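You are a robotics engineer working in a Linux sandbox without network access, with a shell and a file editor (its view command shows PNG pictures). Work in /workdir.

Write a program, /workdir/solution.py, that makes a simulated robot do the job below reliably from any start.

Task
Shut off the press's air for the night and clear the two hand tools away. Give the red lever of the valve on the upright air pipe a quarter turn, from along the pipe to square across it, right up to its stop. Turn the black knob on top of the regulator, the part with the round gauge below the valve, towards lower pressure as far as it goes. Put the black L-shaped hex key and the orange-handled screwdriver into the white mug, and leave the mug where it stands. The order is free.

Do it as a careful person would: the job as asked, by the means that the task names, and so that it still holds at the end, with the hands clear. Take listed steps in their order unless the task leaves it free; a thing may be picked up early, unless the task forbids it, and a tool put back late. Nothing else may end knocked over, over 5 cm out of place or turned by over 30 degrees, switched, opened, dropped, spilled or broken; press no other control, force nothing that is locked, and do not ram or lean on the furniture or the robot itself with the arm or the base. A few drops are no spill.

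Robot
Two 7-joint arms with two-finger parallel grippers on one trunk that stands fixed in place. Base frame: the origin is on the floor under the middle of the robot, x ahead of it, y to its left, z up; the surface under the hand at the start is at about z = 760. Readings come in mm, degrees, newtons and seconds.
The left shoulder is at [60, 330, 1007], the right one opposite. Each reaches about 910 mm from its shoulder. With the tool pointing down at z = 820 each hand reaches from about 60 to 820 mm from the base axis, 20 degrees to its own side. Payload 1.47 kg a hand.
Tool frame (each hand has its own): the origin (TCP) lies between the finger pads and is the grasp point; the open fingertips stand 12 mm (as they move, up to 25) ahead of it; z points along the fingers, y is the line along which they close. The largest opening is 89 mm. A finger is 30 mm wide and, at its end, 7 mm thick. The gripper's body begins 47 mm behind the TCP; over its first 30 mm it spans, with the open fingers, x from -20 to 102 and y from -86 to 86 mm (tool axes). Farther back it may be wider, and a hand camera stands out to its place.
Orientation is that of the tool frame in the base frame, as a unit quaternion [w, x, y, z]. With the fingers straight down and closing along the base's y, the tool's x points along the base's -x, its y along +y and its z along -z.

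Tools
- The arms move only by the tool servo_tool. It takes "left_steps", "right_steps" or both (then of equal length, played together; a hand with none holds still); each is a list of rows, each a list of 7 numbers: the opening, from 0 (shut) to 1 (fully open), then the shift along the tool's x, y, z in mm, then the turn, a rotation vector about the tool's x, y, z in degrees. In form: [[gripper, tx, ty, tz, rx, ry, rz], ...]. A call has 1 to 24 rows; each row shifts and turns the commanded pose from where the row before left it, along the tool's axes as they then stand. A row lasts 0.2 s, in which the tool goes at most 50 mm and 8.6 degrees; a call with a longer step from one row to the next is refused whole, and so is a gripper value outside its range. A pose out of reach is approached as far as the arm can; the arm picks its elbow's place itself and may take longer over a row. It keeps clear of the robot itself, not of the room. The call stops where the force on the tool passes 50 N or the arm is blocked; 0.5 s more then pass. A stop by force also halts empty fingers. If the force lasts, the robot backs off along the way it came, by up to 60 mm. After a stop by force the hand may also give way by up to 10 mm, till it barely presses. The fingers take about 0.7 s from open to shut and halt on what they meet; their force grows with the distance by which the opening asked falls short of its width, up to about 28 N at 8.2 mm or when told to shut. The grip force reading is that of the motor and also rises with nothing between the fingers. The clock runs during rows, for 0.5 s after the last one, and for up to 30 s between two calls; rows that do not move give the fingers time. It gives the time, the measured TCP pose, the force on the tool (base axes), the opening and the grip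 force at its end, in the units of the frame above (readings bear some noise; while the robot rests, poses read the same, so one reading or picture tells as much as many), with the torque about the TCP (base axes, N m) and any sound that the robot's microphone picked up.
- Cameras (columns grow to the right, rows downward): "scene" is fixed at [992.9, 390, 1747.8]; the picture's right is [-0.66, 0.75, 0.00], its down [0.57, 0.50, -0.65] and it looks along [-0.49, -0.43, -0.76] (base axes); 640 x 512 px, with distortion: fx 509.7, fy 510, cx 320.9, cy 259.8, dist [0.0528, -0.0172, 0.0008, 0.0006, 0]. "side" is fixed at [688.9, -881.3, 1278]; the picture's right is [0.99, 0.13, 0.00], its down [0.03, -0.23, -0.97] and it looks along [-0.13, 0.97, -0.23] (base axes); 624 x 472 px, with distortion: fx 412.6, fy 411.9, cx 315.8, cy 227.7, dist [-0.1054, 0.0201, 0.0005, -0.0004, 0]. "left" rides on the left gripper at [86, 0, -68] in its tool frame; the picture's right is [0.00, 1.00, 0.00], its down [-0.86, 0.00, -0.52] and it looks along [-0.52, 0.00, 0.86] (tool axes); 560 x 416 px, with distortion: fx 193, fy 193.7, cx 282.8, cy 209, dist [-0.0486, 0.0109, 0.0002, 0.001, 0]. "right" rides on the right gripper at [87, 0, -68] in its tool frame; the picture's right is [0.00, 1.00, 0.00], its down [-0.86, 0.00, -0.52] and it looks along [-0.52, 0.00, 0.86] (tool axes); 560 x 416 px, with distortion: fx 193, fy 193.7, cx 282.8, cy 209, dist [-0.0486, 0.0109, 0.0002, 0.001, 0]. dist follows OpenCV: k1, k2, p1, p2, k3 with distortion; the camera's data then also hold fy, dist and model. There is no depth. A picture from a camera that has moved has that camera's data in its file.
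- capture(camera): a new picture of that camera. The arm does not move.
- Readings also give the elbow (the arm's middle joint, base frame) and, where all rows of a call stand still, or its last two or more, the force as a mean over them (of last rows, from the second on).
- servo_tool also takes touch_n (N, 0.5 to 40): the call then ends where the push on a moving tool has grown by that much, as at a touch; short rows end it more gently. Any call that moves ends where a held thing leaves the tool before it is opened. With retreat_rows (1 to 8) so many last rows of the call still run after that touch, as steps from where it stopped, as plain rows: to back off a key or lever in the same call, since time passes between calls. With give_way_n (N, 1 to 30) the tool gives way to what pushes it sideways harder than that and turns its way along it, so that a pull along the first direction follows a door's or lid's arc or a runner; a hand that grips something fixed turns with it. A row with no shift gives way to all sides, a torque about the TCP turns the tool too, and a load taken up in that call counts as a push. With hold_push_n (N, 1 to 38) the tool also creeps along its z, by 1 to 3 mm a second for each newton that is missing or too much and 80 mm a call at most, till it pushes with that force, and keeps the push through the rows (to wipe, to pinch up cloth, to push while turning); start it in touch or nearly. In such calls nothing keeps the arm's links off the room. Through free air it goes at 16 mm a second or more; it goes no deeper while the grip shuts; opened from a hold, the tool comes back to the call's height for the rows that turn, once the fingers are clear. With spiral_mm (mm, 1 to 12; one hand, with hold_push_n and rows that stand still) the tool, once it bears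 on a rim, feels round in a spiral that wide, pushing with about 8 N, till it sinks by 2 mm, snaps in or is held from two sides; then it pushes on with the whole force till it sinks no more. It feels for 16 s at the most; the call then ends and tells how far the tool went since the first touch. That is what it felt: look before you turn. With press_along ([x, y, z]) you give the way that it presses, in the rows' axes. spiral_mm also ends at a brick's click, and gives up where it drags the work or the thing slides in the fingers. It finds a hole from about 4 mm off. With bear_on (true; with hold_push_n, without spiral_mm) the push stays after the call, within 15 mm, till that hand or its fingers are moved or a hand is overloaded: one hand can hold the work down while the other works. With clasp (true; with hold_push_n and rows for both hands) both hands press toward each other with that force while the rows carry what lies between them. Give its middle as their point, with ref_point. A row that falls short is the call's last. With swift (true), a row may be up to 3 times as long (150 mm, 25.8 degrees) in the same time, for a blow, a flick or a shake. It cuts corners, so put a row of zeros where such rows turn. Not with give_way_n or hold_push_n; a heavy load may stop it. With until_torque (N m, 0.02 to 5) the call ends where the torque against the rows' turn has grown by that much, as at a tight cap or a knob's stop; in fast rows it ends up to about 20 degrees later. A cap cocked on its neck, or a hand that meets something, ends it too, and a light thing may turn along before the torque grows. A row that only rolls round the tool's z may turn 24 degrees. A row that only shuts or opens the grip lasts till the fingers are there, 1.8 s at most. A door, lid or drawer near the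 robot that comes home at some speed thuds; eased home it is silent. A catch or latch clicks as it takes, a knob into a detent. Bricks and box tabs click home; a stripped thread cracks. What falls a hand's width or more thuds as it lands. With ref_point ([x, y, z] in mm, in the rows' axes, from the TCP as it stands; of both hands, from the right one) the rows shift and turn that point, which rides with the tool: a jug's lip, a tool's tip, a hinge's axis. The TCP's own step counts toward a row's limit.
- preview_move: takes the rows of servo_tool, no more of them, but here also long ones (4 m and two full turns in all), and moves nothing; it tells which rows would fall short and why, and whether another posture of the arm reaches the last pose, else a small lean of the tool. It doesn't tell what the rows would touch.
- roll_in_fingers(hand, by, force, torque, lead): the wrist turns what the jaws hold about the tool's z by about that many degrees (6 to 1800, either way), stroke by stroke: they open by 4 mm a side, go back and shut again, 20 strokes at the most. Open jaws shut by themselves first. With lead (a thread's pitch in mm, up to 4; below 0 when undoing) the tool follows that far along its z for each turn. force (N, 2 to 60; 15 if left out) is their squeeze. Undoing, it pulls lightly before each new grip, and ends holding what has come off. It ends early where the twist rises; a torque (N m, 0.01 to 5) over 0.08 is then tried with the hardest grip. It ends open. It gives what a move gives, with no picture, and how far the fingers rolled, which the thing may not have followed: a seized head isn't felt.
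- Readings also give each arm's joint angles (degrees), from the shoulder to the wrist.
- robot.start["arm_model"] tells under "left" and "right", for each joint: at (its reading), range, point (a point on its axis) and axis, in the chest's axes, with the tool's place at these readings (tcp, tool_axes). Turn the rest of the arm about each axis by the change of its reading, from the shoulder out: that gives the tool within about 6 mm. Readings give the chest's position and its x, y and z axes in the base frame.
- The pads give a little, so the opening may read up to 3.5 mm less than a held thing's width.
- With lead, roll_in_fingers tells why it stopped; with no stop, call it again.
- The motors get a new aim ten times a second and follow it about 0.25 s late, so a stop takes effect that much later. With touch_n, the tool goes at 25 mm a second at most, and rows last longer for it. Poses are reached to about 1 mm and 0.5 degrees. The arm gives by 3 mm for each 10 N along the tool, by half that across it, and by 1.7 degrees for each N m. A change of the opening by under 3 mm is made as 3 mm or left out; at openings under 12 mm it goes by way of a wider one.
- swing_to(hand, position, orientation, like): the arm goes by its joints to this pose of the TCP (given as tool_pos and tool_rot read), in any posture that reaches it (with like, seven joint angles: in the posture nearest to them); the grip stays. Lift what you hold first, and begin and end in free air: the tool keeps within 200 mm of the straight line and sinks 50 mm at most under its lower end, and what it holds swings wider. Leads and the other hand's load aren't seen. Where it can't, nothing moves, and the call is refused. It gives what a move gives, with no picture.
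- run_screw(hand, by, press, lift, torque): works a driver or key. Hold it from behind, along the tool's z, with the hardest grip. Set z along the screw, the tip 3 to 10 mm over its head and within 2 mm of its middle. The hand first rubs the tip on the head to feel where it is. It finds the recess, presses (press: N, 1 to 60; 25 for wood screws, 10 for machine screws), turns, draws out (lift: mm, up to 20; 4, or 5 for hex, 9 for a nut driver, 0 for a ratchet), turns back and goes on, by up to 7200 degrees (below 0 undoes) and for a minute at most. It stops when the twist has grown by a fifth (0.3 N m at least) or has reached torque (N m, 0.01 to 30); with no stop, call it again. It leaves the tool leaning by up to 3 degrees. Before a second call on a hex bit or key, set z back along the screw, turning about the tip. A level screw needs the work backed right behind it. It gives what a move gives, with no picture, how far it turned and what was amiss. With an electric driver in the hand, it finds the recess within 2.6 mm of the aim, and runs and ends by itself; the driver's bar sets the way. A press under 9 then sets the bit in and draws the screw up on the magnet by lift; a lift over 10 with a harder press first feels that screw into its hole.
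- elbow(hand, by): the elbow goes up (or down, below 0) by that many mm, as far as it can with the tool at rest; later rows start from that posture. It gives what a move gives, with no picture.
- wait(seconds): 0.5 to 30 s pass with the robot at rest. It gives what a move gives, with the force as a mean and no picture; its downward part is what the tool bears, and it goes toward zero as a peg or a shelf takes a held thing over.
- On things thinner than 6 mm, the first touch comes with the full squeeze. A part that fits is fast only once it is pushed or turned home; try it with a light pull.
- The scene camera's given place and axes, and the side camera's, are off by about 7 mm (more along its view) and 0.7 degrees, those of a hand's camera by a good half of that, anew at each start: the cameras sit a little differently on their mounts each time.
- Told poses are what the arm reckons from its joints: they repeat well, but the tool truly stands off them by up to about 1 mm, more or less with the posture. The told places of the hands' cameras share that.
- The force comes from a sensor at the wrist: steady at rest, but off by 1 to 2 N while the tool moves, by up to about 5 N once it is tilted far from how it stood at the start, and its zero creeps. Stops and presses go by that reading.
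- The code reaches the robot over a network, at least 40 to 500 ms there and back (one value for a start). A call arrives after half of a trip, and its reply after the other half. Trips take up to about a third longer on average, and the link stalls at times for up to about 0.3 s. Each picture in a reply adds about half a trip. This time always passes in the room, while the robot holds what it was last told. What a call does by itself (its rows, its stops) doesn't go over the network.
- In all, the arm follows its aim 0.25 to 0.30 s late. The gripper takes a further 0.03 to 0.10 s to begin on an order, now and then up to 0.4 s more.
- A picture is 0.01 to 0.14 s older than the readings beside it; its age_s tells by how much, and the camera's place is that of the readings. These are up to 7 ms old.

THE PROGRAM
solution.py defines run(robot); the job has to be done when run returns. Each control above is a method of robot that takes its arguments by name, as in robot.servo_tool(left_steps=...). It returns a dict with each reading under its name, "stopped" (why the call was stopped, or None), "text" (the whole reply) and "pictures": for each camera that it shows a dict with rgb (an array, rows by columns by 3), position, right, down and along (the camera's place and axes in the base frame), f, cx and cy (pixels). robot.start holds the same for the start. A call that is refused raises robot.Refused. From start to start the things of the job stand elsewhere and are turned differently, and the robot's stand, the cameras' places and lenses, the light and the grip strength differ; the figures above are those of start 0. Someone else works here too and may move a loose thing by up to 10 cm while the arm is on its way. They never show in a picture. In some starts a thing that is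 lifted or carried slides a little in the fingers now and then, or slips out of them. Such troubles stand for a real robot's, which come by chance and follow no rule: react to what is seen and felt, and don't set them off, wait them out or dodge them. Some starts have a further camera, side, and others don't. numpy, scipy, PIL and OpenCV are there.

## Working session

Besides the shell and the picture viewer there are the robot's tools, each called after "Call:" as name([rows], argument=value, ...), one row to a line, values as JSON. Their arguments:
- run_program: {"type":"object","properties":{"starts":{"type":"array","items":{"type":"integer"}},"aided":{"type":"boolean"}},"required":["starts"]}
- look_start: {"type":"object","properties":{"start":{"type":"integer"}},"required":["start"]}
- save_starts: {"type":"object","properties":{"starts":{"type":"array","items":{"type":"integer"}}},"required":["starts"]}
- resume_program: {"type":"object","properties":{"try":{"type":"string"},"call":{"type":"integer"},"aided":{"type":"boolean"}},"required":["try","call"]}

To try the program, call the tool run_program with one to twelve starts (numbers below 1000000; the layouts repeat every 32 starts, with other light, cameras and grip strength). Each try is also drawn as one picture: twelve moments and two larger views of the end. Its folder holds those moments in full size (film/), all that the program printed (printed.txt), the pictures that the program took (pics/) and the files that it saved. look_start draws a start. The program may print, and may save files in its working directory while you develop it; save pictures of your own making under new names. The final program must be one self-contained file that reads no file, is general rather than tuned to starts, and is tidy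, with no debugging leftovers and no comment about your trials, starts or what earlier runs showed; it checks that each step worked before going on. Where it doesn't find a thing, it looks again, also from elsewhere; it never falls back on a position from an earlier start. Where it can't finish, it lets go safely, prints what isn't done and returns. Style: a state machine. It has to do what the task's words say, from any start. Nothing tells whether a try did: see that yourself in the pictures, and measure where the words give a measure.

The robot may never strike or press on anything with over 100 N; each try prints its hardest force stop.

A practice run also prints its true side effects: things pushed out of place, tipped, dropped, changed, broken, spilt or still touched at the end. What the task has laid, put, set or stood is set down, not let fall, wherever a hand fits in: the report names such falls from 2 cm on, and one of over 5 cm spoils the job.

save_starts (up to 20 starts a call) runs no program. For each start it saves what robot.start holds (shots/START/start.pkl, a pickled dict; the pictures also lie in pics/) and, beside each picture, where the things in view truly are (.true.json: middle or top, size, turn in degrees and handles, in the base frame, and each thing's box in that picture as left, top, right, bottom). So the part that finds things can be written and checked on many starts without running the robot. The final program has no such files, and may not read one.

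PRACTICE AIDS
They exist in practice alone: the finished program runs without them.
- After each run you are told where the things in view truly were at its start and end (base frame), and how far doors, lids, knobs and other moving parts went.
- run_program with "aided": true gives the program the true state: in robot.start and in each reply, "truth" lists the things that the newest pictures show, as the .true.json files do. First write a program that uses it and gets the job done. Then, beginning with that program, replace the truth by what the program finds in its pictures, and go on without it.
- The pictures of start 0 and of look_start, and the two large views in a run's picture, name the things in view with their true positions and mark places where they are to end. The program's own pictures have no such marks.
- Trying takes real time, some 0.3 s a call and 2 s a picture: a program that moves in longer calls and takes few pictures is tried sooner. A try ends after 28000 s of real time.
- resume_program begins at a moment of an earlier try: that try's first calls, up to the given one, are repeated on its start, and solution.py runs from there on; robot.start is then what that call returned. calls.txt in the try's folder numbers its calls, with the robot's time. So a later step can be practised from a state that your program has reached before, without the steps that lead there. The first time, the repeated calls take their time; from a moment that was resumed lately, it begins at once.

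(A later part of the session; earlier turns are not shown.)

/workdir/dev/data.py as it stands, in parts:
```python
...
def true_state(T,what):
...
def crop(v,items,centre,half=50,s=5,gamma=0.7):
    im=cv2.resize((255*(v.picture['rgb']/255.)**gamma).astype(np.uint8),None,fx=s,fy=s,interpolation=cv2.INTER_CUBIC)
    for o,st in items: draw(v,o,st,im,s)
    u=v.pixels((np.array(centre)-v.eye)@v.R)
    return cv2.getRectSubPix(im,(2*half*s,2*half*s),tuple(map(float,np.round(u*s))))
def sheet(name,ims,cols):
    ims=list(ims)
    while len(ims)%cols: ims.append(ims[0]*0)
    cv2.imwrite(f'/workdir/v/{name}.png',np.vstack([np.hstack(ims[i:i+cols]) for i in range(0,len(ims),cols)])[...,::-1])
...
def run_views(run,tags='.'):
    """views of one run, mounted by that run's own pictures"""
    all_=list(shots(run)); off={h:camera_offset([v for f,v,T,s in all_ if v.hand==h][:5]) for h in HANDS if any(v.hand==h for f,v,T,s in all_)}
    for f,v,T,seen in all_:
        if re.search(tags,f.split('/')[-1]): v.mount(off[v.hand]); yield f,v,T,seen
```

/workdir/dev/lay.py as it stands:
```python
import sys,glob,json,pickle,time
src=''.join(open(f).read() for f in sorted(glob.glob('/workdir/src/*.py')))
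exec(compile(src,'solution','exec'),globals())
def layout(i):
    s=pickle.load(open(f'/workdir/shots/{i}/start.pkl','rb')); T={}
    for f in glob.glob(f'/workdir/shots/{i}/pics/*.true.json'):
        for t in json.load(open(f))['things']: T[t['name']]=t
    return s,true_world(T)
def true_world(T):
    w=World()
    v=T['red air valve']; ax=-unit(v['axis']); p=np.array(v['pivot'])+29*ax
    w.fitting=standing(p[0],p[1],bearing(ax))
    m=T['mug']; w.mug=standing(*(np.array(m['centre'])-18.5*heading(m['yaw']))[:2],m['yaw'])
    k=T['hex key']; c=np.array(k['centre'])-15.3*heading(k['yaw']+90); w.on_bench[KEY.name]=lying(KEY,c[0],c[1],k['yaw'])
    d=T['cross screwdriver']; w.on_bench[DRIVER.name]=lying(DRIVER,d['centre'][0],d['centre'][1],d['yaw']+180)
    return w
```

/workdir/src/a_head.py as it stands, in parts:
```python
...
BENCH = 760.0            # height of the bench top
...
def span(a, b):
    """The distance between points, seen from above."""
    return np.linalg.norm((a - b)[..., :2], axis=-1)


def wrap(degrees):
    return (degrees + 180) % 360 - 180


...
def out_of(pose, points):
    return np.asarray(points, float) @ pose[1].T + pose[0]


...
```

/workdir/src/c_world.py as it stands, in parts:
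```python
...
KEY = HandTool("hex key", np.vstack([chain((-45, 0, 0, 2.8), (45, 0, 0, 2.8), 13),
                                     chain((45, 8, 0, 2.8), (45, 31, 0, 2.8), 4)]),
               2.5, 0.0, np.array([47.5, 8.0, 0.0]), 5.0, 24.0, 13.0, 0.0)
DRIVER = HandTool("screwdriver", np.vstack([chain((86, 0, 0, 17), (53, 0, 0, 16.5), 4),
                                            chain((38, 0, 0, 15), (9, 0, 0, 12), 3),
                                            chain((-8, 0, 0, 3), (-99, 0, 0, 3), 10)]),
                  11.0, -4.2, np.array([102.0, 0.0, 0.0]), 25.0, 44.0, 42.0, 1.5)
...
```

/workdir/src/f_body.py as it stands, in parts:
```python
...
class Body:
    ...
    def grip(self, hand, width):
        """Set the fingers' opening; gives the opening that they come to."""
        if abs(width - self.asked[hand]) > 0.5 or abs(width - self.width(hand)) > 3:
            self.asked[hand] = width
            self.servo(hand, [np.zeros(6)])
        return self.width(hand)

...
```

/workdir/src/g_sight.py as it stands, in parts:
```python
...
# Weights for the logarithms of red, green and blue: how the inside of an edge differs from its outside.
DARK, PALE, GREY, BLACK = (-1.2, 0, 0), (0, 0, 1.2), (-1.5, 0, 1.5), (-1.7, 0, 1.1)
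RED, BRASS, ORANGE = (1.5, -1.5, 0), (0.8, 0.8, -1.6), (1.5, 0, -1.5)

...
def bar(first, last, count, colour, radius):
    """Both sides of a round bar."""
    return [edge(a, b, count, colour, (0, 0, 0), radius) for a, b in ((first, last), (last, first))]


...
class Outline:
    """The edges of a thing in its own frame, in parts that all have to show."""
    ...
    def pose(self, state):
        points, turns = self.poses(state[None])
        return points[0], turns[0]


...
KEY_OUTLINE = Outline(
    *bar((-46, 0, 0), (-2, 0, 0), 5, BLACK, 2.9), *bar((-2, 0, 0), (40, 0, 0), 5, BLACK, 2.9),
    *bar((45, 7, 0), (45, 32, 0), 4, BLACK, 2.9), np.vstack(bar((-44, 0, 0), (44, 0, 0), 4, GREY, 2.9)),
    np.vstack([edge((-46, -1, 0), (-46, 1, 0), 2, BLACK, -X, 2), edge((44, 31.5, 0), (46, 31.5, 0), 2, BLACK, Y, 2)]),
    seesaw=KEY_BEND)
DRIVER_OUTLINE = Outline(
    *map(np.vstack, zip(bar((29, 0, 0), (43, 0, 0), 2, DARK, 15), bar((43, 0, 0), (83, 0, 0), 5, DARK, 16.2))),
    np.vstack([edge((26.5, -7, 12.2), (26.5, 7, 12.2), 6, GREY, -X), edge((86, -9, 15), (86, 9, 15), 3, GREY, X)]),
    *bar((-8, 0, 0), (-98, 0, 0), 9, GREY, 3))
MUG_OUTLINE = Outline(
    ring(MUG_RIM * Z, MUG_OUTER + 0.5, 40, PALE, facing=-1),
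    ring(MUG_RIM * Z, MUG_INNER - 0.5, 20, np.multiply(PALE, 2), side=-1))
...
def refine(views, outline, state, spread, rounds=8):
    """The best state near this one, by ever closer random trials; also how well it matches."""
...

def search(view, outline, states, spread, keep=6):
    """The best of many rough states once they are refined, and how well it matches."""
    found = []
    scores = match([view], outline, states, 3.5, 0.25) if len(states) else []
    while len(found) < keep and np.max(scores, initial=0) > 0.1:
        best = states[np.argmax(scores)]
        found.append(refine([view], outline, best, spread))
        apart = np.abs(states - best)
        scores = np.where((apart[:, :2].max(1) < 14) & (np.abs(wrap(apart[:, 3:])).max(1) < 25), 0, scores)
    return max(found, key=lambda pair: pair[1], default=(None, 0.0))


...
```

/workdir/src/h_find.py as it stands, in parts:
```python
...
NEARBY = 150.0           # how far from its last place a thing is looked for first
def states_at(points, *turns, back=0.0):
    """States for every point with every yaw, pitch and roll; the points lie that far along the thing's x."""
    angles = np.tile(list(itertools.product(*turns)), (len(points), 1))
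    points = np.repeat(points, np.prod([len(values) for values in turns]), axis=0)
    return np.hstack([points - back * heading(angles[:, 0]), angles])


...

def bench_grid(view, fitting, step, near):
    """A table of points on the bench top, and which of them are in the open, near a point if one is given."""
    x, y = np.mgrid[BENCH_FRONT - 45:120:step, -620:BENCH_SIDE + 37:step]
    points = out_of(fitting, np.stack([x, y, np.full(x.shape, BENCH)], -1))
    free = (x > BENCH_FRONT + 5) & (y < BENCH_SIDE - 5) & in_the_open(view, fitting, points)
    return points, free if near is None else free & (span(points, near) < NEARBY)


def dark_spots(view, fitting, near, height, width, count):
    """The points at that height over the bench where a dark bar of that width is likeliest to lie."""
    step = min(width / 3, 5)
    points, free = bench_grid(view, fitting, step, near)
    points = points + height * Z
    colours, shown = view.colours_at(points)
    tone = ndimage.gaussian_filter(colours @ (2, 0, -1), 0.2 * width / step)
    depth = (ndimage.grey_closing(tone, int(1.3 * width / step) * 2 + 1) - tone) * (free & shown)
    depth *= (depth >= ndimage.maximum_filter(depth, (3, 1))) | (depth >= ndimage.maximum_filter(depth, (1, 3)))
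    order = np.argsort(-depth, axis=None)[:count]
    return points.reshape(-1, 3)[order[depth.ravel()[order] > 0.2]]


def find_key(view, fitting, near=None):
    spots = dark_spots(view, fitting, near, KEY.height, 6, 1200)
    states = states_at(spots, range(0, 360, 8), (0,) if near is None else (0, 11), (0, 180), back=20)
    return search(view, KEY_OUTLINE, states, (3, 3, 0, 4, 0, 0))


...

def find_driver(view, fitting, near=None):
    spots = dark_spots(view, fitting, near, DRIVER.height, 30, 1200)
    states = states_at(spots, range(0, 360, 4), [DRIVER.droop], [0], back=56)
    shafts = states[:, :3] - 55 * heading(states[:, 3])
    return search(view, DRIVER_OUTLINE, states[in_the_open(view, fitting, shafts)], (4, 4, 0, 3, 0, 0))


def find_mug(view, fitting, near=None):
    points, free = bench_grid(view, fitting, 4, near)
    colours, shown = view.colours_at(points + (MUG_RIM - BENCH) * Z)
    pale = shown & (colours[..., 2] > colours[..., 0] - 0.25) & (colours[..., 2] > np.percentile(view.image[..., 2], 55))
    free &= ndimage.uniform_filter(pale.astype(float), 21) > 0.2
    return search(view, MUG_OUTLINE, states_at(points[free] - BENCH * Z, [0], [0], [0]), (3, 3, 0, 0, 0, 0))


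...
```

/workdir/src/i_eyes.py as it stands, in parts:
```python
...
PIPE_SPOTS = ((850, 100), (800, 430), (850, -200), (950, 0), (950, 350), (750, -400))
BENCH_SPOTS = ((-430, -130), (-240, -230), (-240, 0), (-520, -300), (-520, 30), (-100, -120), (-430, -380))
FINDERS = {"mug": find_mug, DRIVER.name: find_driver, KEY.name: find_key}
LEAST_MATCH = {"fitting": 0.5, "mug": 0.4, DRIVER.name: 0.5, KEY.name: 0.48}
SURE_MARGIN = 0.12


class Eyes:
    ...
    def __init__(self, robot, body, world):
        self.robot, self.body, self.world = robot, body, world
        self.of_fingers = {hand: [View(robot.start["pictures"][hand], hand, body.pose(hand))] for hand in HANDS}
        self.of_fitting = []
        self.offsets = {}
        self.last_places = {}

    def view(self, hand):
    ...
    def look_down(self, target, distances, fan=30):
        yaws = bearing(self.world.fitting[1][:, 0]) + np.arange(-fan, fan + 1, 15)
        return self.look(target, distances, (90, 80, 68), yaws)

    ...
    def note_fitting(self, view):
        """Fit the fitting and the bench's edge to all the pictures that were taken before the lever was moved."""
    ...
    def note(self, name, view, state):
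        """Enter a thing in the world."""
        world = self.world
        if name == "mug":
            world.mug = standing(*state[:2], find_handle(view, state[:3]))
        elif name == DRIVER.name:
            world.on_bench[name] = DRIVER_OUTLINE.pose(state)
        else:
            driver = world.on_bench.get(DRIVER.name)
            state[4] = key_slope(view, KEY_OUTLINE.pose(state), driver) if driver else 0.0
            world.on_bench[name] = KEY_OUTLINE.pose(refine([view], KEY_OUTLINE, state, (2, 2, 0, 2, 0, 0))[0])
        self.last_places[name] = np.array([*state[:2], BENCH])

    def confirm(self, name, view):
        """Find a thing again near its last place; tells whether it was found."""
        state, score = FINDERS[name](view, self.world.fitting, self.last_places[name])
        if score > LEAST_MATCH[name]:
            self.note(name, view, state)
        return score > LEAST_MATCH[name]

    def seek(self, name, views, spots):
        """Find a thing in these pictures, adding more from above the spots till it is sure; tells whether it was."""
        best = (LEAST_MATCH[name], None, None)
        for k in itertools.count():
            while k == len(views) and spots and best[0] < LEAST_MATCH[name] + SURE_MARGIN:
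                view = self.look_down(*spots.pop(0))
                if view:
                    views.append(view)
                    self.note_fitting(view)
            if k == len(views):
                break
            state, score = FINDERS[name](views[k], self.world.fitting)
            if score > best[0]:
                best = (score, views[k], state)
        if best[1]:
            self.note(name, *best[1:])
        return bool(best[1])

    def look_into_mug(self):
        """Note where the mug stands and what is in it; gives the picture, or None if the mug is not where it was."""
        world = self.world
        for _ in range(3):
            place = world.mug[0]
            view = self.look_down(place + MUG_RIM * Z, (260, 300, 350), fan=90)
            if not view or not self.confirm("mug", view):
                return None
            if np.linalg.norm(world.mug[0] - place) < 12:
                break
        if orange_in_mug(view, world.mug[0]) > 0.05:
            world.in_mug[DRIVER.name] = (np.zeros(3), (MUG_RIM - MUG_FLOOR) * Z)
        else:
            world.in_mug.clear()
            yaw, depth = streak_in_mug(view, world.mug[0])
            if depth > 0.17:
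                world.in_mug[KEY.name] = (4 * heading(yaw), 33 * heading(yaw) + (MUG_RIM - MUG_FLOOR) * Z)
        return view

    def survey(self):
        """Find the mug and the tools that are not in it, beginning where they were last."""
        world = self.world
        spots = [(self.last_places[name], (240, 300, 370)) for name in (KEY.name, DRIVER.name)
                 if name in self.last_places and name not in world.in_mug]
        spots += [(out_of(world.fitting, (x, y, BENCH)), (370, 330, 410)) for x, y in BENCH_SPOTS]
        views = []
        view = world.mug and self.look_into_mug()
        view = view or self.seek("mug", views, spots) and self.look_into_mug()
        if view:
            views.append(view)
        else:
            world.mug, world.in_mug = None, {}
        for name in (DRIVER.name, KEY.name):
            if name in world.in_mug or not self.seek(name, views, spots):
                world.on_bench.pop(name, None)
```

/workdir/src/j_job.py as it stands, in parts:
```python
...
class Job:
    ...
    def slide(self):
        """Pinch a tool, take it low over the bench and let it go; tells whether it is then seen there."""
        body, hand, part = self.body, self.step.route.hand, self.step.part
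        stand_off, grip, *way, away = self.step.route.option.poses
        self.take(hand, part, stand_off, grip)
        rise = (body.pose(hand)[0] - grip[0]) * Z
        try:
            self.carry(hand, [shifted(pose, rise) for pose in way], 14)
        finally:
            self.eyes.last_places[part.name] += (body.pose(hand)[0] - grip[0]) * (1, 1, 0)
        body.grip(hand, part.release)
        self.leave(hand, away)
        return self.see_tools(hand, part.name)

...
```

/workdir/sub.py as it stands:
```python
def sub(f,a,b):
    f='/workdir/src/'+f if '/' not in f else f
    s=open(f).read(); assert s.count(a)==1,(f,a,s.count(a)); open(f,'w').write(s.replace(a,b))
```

View /workdir/v/h.png

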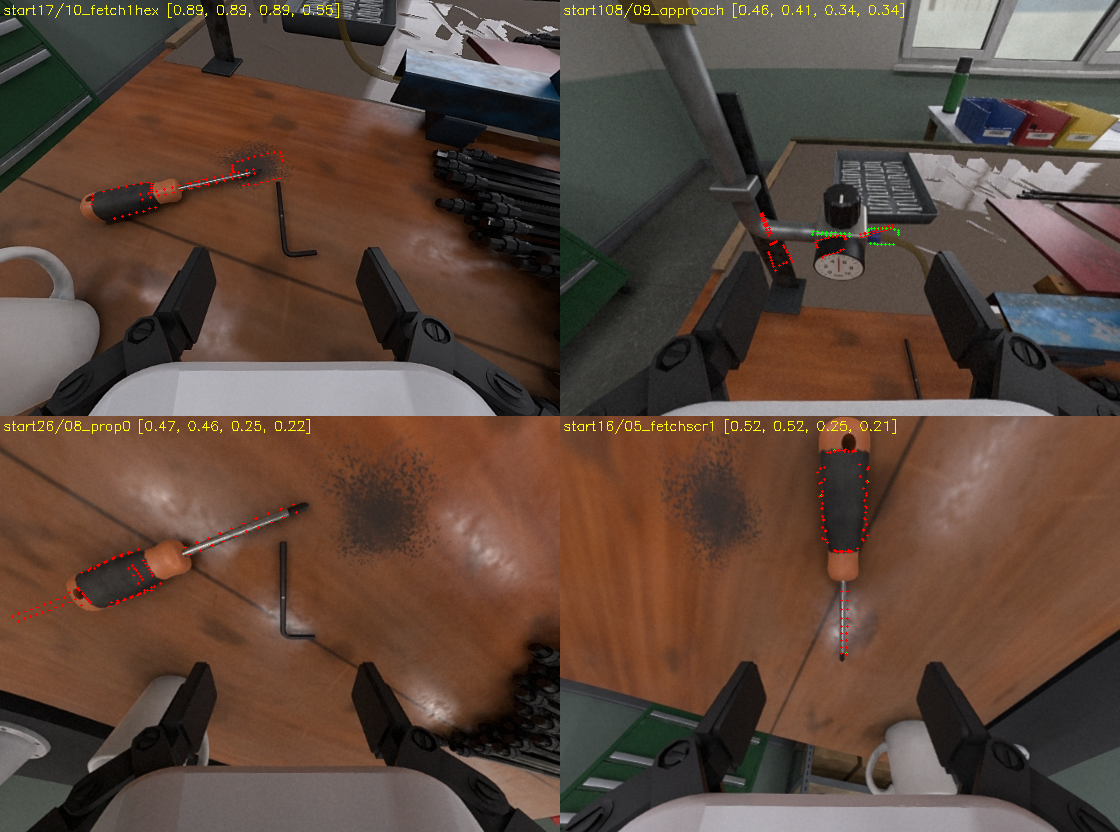

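```bash
cd /workdir && export OMP_NUM_THREADS=1 && cat > /tmp/e.py <<'EOF'
from sub import sub
sub('g_sight.py', '''DRIVER_OUTLINE = Outline(
    *map(np.vstack, zip(bar((29, 0, 0), (43, 0, 0), 2, DARK, 15), bar((43, 0, 0), (83, 0, 0), 5, DARK, 16.2))),
''', '''DRIVER_GRIP = np.vstack(bar((29, 0, 0), (43, 0, 0), 2, RUBBER, 15) + bar((43, 0, 0), (83, 0, 0), 5, RUBBER, 16.2))
DRIVER_OUTLINE = Outline(
    DRIVER_GRIP, DRIVER_GRIP,
''')
sub('g_sight.py', '''DARK, PALE, GREY, BLACK = (-1.2, 0, 0), (0, 0, 1.2), (-1.5, 0, 1.5), (-1.7, 0, 1.1)
''', '''DARK, PALE, GREY, BLACK, RUBBER = (-1.2, 0, 0), (0, 0, 1.2), (-1.5, 0, 1.5), (-1.7, 0, 1.1), (-1.5, 0, 0.7)
''')
sub('g_sight.py', '''def search(view, outline, states, spread, keep=6):
    """The best of many rough states once they are refined, and how well it matches."""
    found = []
''', '''def search(view, outline, states, spread, last=None, keep=6):
    """The best of many rough states and the last known one once they are refined, and how well it matches."""
    found = [] if last is None else [refine([view], outline, last, spread)]
''')
sub('h_find.py', '''def bench_grid(view, fitting, step, near):
    """A table of points on the bench top, and which of them are in the open, near a point if one is given."""
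''', '''def bench_grid(view, fitting, step, last):
    """A table of points on the bench top, and which of them are in the open, near a last state if one is given."""
''')
sub('h_find.py', "free if near is None else free & (span(points, near) < NEARBY)", "free if last is None else free & (span(points, last[:3]) < NEARBY)")
sub('h_find.py', "def dark_spots(view, fitting, near, height, width, count):", "def dark_spots(view, fitting, last, height, width, count=1200):")
sub('h_find.py', "bench_grid(view, fitting, step, near)", "bench_grid(view, fitting, step, last)")
sub('h_find.py', '''def find_key(view, fitting, near=None):
    spots = dark_spots(view, fitting, near, KEY.height, 6, 1200)
    states = states_at(spots, range(0, 360, 8), (0,) if near is None else (0, 11), (0, 180), back=20)
    return search(view, KEY_OUTLINE, states, (3, 3, 0, 4, 0, 0))
''', '''def find_key(view, fitting, last=None):
    spots = dark_spots(view, fitting, last, KEY.height, 6)
    states = states_at(spots, range(0, 360, 8), (0,) if last is None else (0, 11), (0, 180), back=20)
    return search(view, KEY_OUTLINE, states, (3, 3, 0, 4, 0, 0), last)
''')
sub('h_find.py', '''def find_driver(view, fitting, near=None):
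    spots = dark_spots(view, fitting, near, DRIVER.height, 30, 1200)
''', '''def find_driver(view, fitting, last=None):
    spots = dark_spots(view, fitting, last, DRIVER.height, 30)
''')
sub('h_find.py', "(4, 4, 0, 3, 0, 0))\n\n\ndef find_mug(view, fitting, near=None):\n    points, free = bench_grid(view, fitting, 4, near)",
    "(4, 4, 0, 3, 0, 0), last)\n\n\ndef find_mug(view, fitting, last=None):\n    points, free = bench_grid(view, fitting, 4, last)")
sub('h_find.py', '''    return search(view, MUG_OUTLINE, states_at(points[free] - BENCH * Z, [0], [0], [0]), (3, 3, 0, 0, 0, 0))
''', '''    return search(view, MUG_OUTLINE, states_at(points[free] - BENCH * Z, [0], [0], [0]), (3, 3, 0, 0, 0, 0), last)
''')
sub('i_eyes.py', '''BENCH_SPOTS = ((-430, -130), (-240, -230), (-240, 0), (-520, -300), (-520, 30), (-100, -120), (-430, -380))
''', '''BENCH_SPOTS = ((-520, -130), (-300, -200), (-300, 0), (-560, -340), (-560, 50), (-150, -120), (-430, -380))
CLOSE_BY, FROM_AFAR = (240, 300, 370), (370, 330, 410)
''')
sub('i_eyes.py', '''LEAST_MATCH = {"fitting": 0.5, "mug": 0.4, DRIVER.name: 0.5, KEY.name: 0.48}
SURE_MARGIN = 0.12
''', '''LEAST_MATCH = {"fitting": 0.5, "mug": 0.4, DRIVER.name: 0.55, KEY.name: 0.48}
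DOUBT = 0.12             # a match that is this near to the least one is worth another look
''')
sub('i_eyes.py', '''        self.last_places = {}
''', '''        self.last_states = {}
        self.shifts = itertools.cycle(((0, 0), (50, 60), (-40, -60), (60, -40), (-40, 50)))
''')
sub('i_eyes.py', '''            world.on_bench[name] = KEY_OUTLINE.pose(refine([view], KEY_OUTLINE, state, (2, 2, 0, 2, 0, 0))[0])
        self.last_places[name] = np.array([*state[:2], BENCH])
''', '''            state, _ = refine([view], KEY_OUTLINE, state, (2, 2, 0, 2, 0, 0))
            world.on_bench[name] = KEY_OUTLINE.pose(state)
        self.last_states[name] = state
''')
s=open('/workdir/src/i_eyes.py').read()
a=s.index('    def confirm('); b=s.index('    def look_into_mug')
s=s[:a]+'''    def confirm(self, name, view):
        """Find a thing again near its last place, where a weaker match will do; tells whether it was found."""
        last = self.last_states[name]
        state, score = FINDERS[name](view, self.world.fitting, last)
        unmoved = span(state, last[:3]) < 8 and abs(wrap(state[3] - last[3])) < 6
        found = score > LEAST_MATCH[name] - DOUBT * unmoved
        if found:
            self.note(name, view, state)
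        return found

    def seek(self, name, views, spots):
        """Find a thing in these pictures, adding more from above it or the spots till it is sure; tells if it was."""
        least, finds, doubted = LEAST_MATCH[name], [], []
        while True:
            finds += [(*FINDERS[name](view, self.world.fitting), view) for view in views[len(finds):]]
            state, score, best_view = max(finds, key=lambda find: find[1], default=(None, 0.0, None))
            if abs(score - least) < DOUBT and all(span(state, place) > 40 for place in doubted):
                doubted.append(state)
                view = self.look_down((*state[:2], BENCH), CLOSE_BY)
            elif score < least + DOUBT and spots:
                view = self.look_down(*spots.pop(0))
            else:
                break
            if view:
                views.append(view)
                self.note_fitting(view)
        if score > least:
            self.note(name, best_view, state)
        return score > least

'''+s[b:]
open('/workdir/src/i_eyes.py','w').write(s)
sub('i_eyes.py', "span(state, last[:3]) < 8", "span(state, last) < 8")
sub('h_find.py', "span(points, last[:3])", "span(points, last)")
sub('a_head.py', "np.linalg.norm((a - b)[..., :2], axis=-1)", "np.linalg.norm(a[..., :2] - b[..., :2], axis=-1)")
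sub('i_eyes.py', '''        """Find the mug and the tools that are not in it, beginning where they were last."""
        world = self.world
        spots = [(self.last_places[name], (240, 300, 370)) for name in (KEY.name, DRIVER.name)
                 if name in self.last_places and name not in world.in_mug]
        spots += [(out_of(world.fitting, (x, y, BENCH)), (370, 330, 410)) for x, y in BENCH_SPOTS]
''', '''        """Find the mug and the tools that are not in it, first where they were last, then from ever other spots."""
        world, shift = self.world, next(self.shifts)
        spots = [((*self.last_states[name][:2], BENCH), CLOSE_BY) for name in (KEY.name, DRIVER.name)
                 if name in self.last_states and name not in world.in_mug]
        spots += [(out_of(world.fitting, (*np.add(spot, shift), BENCH)), FROM_AFAR) for spot in BENCH_SPOTS]
''')
sub('j_job.py', "self.eyes.last_places[part.name] += (body.pose(hand)[0] - grip[0]) * (1, 1, 0)", "self.eyes.last_states[part.name][:2] += (body.pose(hand)[0] - grip[0])[:2]")
EOF
python /tmp/e.py; grep -n "near\b" src/h_find.py src/i_eyes.py; ./mk.sh dev
```

```text
src/h_find.py:27:    """A table of points on the bench top, and which of them are in the open, near a last state if one is given."""
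src/i_eyes.py:10:DOUBT = 0.12             # a match that is this near to the least one is worth another look
src/i_eyes.py:95:        """Find a thing again near its last place, where a weaker match will do; tells whether it was found."""
1847 solution.py
```

```bash
cd /workdir && for s in 105 108; do echo == $s; awk '/SLIDE hex key slide hex key/{p=1} p{print; n++} n>62{exit}' runs/022_start$s/printed.txt | cut -c1-170; done
```

```text
== 105
#100 t=193 cpu=12 SLIDE hex key slide hex key right n9 cost 1.5
     #101 t=196 r n1 [501.9, -306.1, 855.0] F [0.1, -0.2, -0.4] w 23.5  
     #102 t=198 r n2 [505.5, -304.5, 820.6] F [-0.4, 0.1, -0.2] w 23.5  
     #103 t=200 r n1 [505.3, -304.8, 788.8] F [-0.3, -0.1, -0.4] w 23.5  
     #104 t=202 r n3 [505.9, -305.1, 785.3] F [-0.5, 0.4, 0.2] w 23.5 stopped in row 3 (right hand): the force on the tool changed by as much as  
     #105 t=203 r n2 [506.3, -304.9, 785.2] F [-4.4, 0.2, 8.8] w 24.5  
     #106 t=205 r n1 [506.9, -305.0, 785.0] F [-1.9, -0.6, 8.3] w 6.5  
     #107 t=211 r n24 [492.2, -342.0, 792.6] F [-0.2, 0.0, -0.7] w 6.5  
        true hex key [469.0, -327.0, 773.0] -1.0 7
     #108 t=214 r n10 [435.1, -341.2, 791.3] F [-0.1, 0.1, -0.3] w 6.5  
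        true hex key [411.0, -326.0, 773.0] -1.0 11
     #109 t=215 r n1 [435.1, -341.1, 791.2] F [0.0, -0.1, -0.2] w 12.8  
     #110 t=216 r n2 [448.3, -341.2, 860.5] F [0.1, 0.2, -0.5] w 12.8  
     #111 t=218 r n1 [447.8, -341.1, 860.3] F [-0.1, 0.0, -0.4] w 88.5  
   picture 10 right
   find screwdriver 0.71 [ 404. -404.  270.]
   noted screwdriver [ 403.6 -403.8  -90.    -4.2] err [-1.4 -0.8 -1.   0. ]
   find hex key 0.95 [ 410. -341.   -1.]
   noted hex key [ 409.7 -341.1   -1.4   10.5] err [-1.1  0.2 -0.4  0.2]
#112 t=218 cpu=13 CHOOSE 
#112 t=218 cpu=14 APPROACH hex key stow hex key left n6 cost 4.6
   picture 11 left
   find screwdriver 0.83 [ 404. -403.  270.]
   noted screwdriver [ 404.4 -402.9  -89.9   -4.2] err [-0.6  0.1 -0.9  0. ]
   find hex key 0.96 [ 409. -341.   -1.]
   noted hex key [ 409.6 -341.4   -1.6   11. ] err [-1.1 -0.1 -0.6  0.7]
#117 t=230 cpu=16 STOW hex key stow hex key left n6 cost 4.6
     #118 t=235 l n1 [335.7, -339.0, 864.9] F [-0.5, 0.3, -0.1] w 19.5  
     #119 t=236 l n4 [352.8, -329.5, 827.1] F [0.3, 0.3, -0.1] w 19.5  
     #120 t=239 l n2 [367.0, -336.4, 794.7] F [0.0, 0.1, 0.0] w 19.5  
     #121 t=240 l n1 [367.7, -336.0, 794.8] F [0.1, 0.2, 0.1] w 5.5  
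     #122 t=242 l n6 [367.5, -336.5, 891.7] F [0.2, 0.1, -0.3] w 0.0 stopped in row 5 (left hand): the held thing left the tool; the commanded p 
        true hex key [400.0, -330.0, 766.0] -1.0 23
Setback in 'stow': the hex key slipped out of the fingers.
#122 t=242 cpu=16 RECOVER 
     #123 t=244 l n1 [367.6, -336.6, 892.0] F [0.0, 0.1, -0.1] w 20.0  
     #124 t=246 l n5 [334.7, -320.0, 963.5] F [0.0, 0.1, -0.5] w 20.0  
#124 t=246 cpu=16 SURVEY 
   picture 12 left
   find mug 0.89 [ 302. -122.    0.]
   noted mug [ 302.1 -122.   -96.    -0. ] err [-0.8 -0.4  0.   0. ]
   orange_in_mug [0.0]
   streak_in_mug [134, 0.07000000029802322]
   find screwdriver 0.79 [ 403. -403.  270.]
   noted screwdriver [ 403.2 -403.4  -90.1   -4.2] err [-1.8 -0.4 -1.1  0. ]
   find hex key 0.80 [ 398. -350.   -3.]
   noted hex key [ 397.2 -342.8  -12.4   14.6] err [ -2.5   2.5 -11.4   3. ]
#128 t=253 cpu=18 CHOOSE 
#128 t=253 cpu=22 APPROACH hex key slide hex key right n7 cost 1.8
   picture 13 right
   find screwdriver 0.81 [ 405. -405.  270.]
   noted screwdriver [ 404.7 -405.3  -89.9   -4.2] err [-0.3 -2.3 -0.9  0. ]
   find hex key 0.64 [ 398. -352.   -4.]
   noted hex key [ 398.3 -343.4  -12.    15.3] err [ -1.4   1.8 -11.    3.7]
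#135 t=273 cpu=23 SLIDE hex key slide hex key right n7 cost 1.2
     #136 t=276 r n1 [443.9, -331.1, 855.1] F [-0.4, 0.2, -0.1] w 24.5  
     #137 t=277 r n2 [444.8, -331.4, 821.1] F [-0.2, 0.3, -0.2] w 24.5  
     #138 t=280 r n1 [444.3, -331.7, 789.3] F [-0.2, 0.0, -0.2] w 24.5  
        true hex key [401.0, -330.0, 772.0] -5.0 11
     #139 t=281 r n3 [445.2, -331.4, 785.1] F [-0.3, 0.0, 0.0] w 24.5 stopped in row 3 (right hand): the force on the tool changed by as much as  
     #140 t=283 r n2 [447.5, -331.6, 785.3] F [-0.8, -1.3, 9.7] w 24.0  
     #141 t=284 r n1 [443.5, -330.6, 784.9] F [-6.2, 0.8, 11.3] w 7.5  
     #142 t=290 r n18 [566.3, -197.7, 785.0] F [0.3, 0.5, 2.8] w 7.5  
== 108
#114 t=188 cpu=18 SLIDE hex key slide hex key left n7 cost 3.4
     #115 t=190 l n1 [692.7, 47.2, 850.5] F [0.2, 0.2, 0.6] w 24.4  
     #116 t=192 l n2 [710.7, 49.4, 820.3] F [0.1, 0.4, 0.5] w 24.4  
     #117 t=194 l n1 [726.1, 50.8, 792.9] F [0.5, 0.0, 0.3] w 24.4  
     #118 t=195 l n3 [726.1, 50.7, 788.1] F [-0.2, 0.2, 0.6] w 24.4 stopped in row 3 (left hand): the force on the tool changed by as much as w 
     #119 t=196 l n2 [726.1, 50.5, 788.0] F [-1.3, 0.9, 6.4] w 24.8  
     #120 t=197 l n1 [726.7, 51.6, 787.7] F [-1.4, 2.2, 7.2] w 6.3  
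     #121 t=202 l n22 [471.4, 107.5, 788.4] F [0.4, 1.6, 5.9] w 6.3  
        true hex key [496.0, 93.0, 763.0] -175.0 0
     #122 t=204 l n1 [471.3, 107.2, 788.8] F [-0.4, 0.2, 2.2] w 12.9  
     #123 t=206 l n3 [448.7, 104.6, 872.3] F [0.0, 0.0, 0.5] w 12.9  
     #124 t=207 l n1 [448.7, 104.6, 872.2] F [0.0, 0.0, 0.5] w 88.8  
   picture 15 left
   find screwdriver 0.38 [ 449. -123.  178.]
   find hex key 0.90 [492. 110. 186.]
   noted hex key [ 492.5  110.4 -174.6   -0. ] err [-1.2  2.2  0.4  0. ]
#125 t=207 cpu=19 CHOOSE 
#125 t=207 cpu=27 APPROACH hex key slide hex key left n9 cost 2.2
   picture 16 left
   find screwdriver 0.61 [ 447. -126.  176.]
   noted screwdriver [ 446.7 -126.4  176.3   -4.2] err [-2.3 -2.4 -2.7  0. ]
   find hex key 0.77 [492. 109. 185.]
   noted hex key [ 492.5  108.9 -174.7   -0. ] err [-1.1  0.7  0.3  0. ]
#127 t=218 cpu=28 SLIDE hex key slide hex key left n9 cost 1.9
     #128 t=221 l n1 [472.0, 108.3, 854.8] F [-0.1, 0.1, 0.7] w 24.4  
     #129 t=222 l n2 [471.8, 106.7, 820.4] F [-0.3, 0.3, 0.8] w 24.4  
     #130 t=224 l n1 [471.8, 107.2, 788.3] F [-0.1, 0.1, 1.0] w 24.4  
     #131 t=225 l n3 [472.2, 106.8, 784.6] F [0.3, 0.1, 1.0] w 24.4 stopped in row 3 (left hand): the force on the tool changed by as much as w 
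     #132 t=226 l n2 [472.2, 106.6, 784.5] F [-2.7, 1.8, 8.9] w 24.8  
     #133 t=232 l n1 [473.6, 106.7, 784.2] F [-1.0, 1.6, 8.3] w 6.3  
     #134 t=237 l n24 [471.3, -0.5, 785.8] F [0.0, 0.4, 0.4] w 6.3  
        true hex key [471.0, -28.0, 764.0] 126.0 0
     #135 t=243 l n22 [482.1, -96.7, 792.2] F [0.1, 0.8, 4.0] w 3.7  
        true hex key [472.0, -126.0, 775.0] 102.0 16
     #136 t=245 l n1 [481.5, -96.4, 790.3] F [-0.4, 0.2, 0.5] w 12.9  
     #137 t=246 l n2 [478.7, -82.1, 860.4] F [-0.2, 0.2, 1.0] w 12.9  
     #138 t=248 l n1 [478.6, -82.1, 860.3] F [-0.3, 0.2, 0.8] w 88.4  
   picture 17 left
   find screwdriver 0.89 [ 450. -122.  178.]
   noted screwdriver [ 449.7 -121.9  178.3   -4.2] err [ 0.7  2.1 -0.7  0. ]
   find hex key 0.95 [ 487. -119.  103.]
   noted hex key [ 487.3 -118.9  102.5   13.1] err [0.4 2.9 0.5 0.4]
#139 t=248 cpu=29 CHOOSE 
#139 t=248 cpu=39 APPROACH hex key slide hex key right n7 cost 2.4
   picture 18 right
   find screwdriver 0.86 [ 449. -125.  179.]
   noted screwdriver [ 449.2 -125.2  178.6   -4.2] err [ 0.2 -1.2 -0.4  0. ]
   find hex key 0.92 [ 487. -122.  102.]
   noted hex key [ 487.4 -121.7  102.5   13.2] err [0.4 0.1 0.5 0.4]
#144 t=269 cpu=41 SLIDE hex key slide hex key right n7 cost 1.7
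     #145 t=272 r n1 [442.5, -84.2, 855.9] F [-0.1, -0.4, 0.0] w 24.1  
     #146 t=272 r n2 [451.9, -83.9, 823.1] F [-0.2, -0.3, 0.2] w 24.1  
     #147 t=274 r n1 [460.1, -82.5, 791.5] F [-0.1, -0.2, 0.0] w 24.1  
     #148 t=276 r n3 [460.3, -83.1, 790.7] F [0.0, -0.1, 0.8] w 24.1 stopped in row 3 (right hand): the force on the tool changed by as much as  
     #149 t=277 r n2 [461.1, -82.6, 790.4] F [-1.6, -1.8, 8.9] w 24.1  
     #150 t=278 r n1 [460.3, -82.3, 788.5] F [0.4, -0.4, 4.3] w 5.5  
     #151 t=281 r n12 [404.4, 13.1, 788.7] F [0.2, -0.4, 0.6] w 5.2  
        true hex key [418.0, -28.0, 775.0] 104.0 15
     #152 t=282 r n1 [404.4, 13.0, 788.6] F [0.2, -0.4, -0.1] w 12.9  
        true hex key [417.0, -31.0, 762.0] 103.0 0
     #153 t=283 r n3 [391.4, 10.1, 875.6] F [0.2, 0.1, -0.5] w 12.9  
     #154 t=284 r n1 [391.4, 10.0, 876.2] F [-0.3, -0.2, 0.1] w 88.8  
   picture 19 right
```

```bash
cd /workdir/dev && export OMP_NUM_THREADS=1 && python - <<'EOF'
from data import *
ims=[]
for f,v,T,s in run_views('022_start105','^(11|12|13)_'):
    w=true_world(T); ts=true_state(T,'key'); print(f,T['hex key'])
    st,sc=find_key(v,w.fitting,ts); print(st,sc)
    ims.append(crop(v,[(KEY_OUTLINE,st)],ts[:3],half=80,s=4))
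sheet('h',ims,3)
EOF
```

```text
022_start105/11_approach {'name': 'hex key', 'centre': [411.0, -326.0, 771.0], 'size': [95.0, 36.0, 5.0], 'yaw': -1.0, 'tilt': 10, 'foot_top_z': [760.0, 782.0], 'handles': [[401.0, -341.0, 772.0]]}
[ 409.74 -341.4   762.5    -1.65   10.31    0.  ] 0.9593775
022_start105/12_survey {'name': 'hex key', 'centre': [400.0, -330.0, 766.0], 'size': [95.0, 36.0, 5.0], 'yaw': -1.0, 'tilt': 23, 'foot_top_z': [754.0, 778.0], 'handles': [[390.0, -344.0, 771.0]]}
[ 398.61 -350.06  762.5    -3.14    0.      0.  ] 0.79975474
022_start105/13_approach {'name': 'hex key', 'centre': [400.0, -330.0, 766.0], 'size': [95.0, 36.0, 5.0], 'yaw': -1.0, 'tilt': 23, 'foot_top_z': [754.0, 778.0], 'handles': [[390.0, -344.0, 771.0]]}
[ 397.78 -351.7   762.5    -4.23    0.      0.  ] 0.6346823
```

View /workdir/v/h.png

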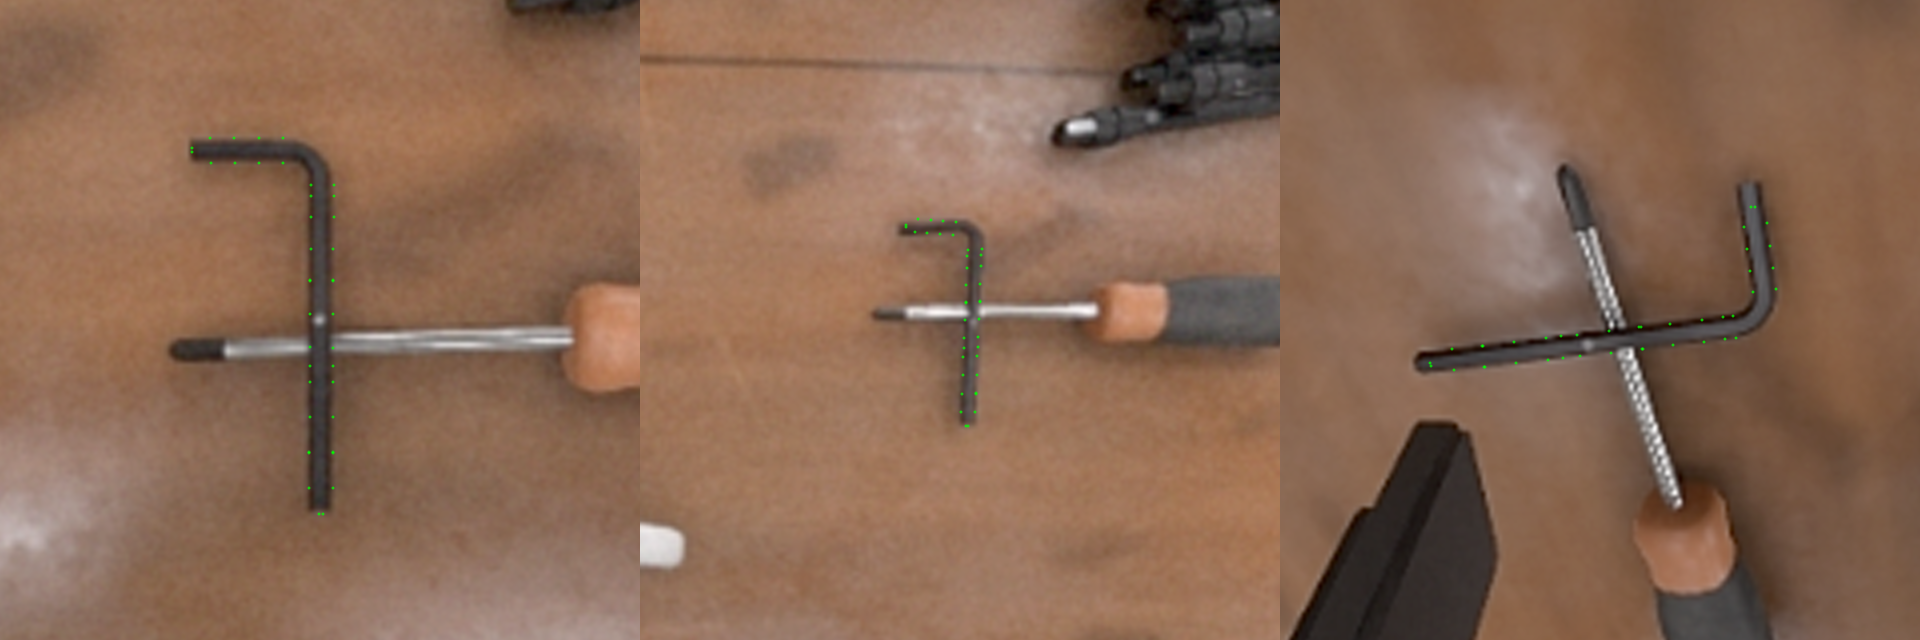

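```bash
cd /workdir && ls runs/022_start105 | head -50; for d in runs/0[12]*; do python - "$d" <<'EOF'
import sys,re
d=sys.argv[1]
try: L=open(d+'/printed.txt').read().split('\n')
except: sys.exit()
m=[l.strip() for l in L if 'true mug' in l]
if len(m)>1: print(d,m)
EOF
done; grep -l "not where it was" runs/*/printed.txt; grep -c "" runs/022_start105/calls.txt
```

```text
01_locate.pkl
02_locate.pkl
03_survey.pkl
04_survey.pkl
05_approach.pkl
06_turn_knob.pkl
07_approach.pkl
08_push_lever.pkl
09_approach.pkl
10_slide.pkl
11_approach.pkl
12_survey.pkl
13_approach.pkl
14_slide.pkl
15_survey.pkl
16_approach.pkl
17_survey.pkl
18_approach.pkl
19_stow.pkl
20_approach.pkl
21_stow.pkl
calls.txt
film
film.png
pics
printed.txt
solution.py
runs/022_start107/printed.txt
207
```

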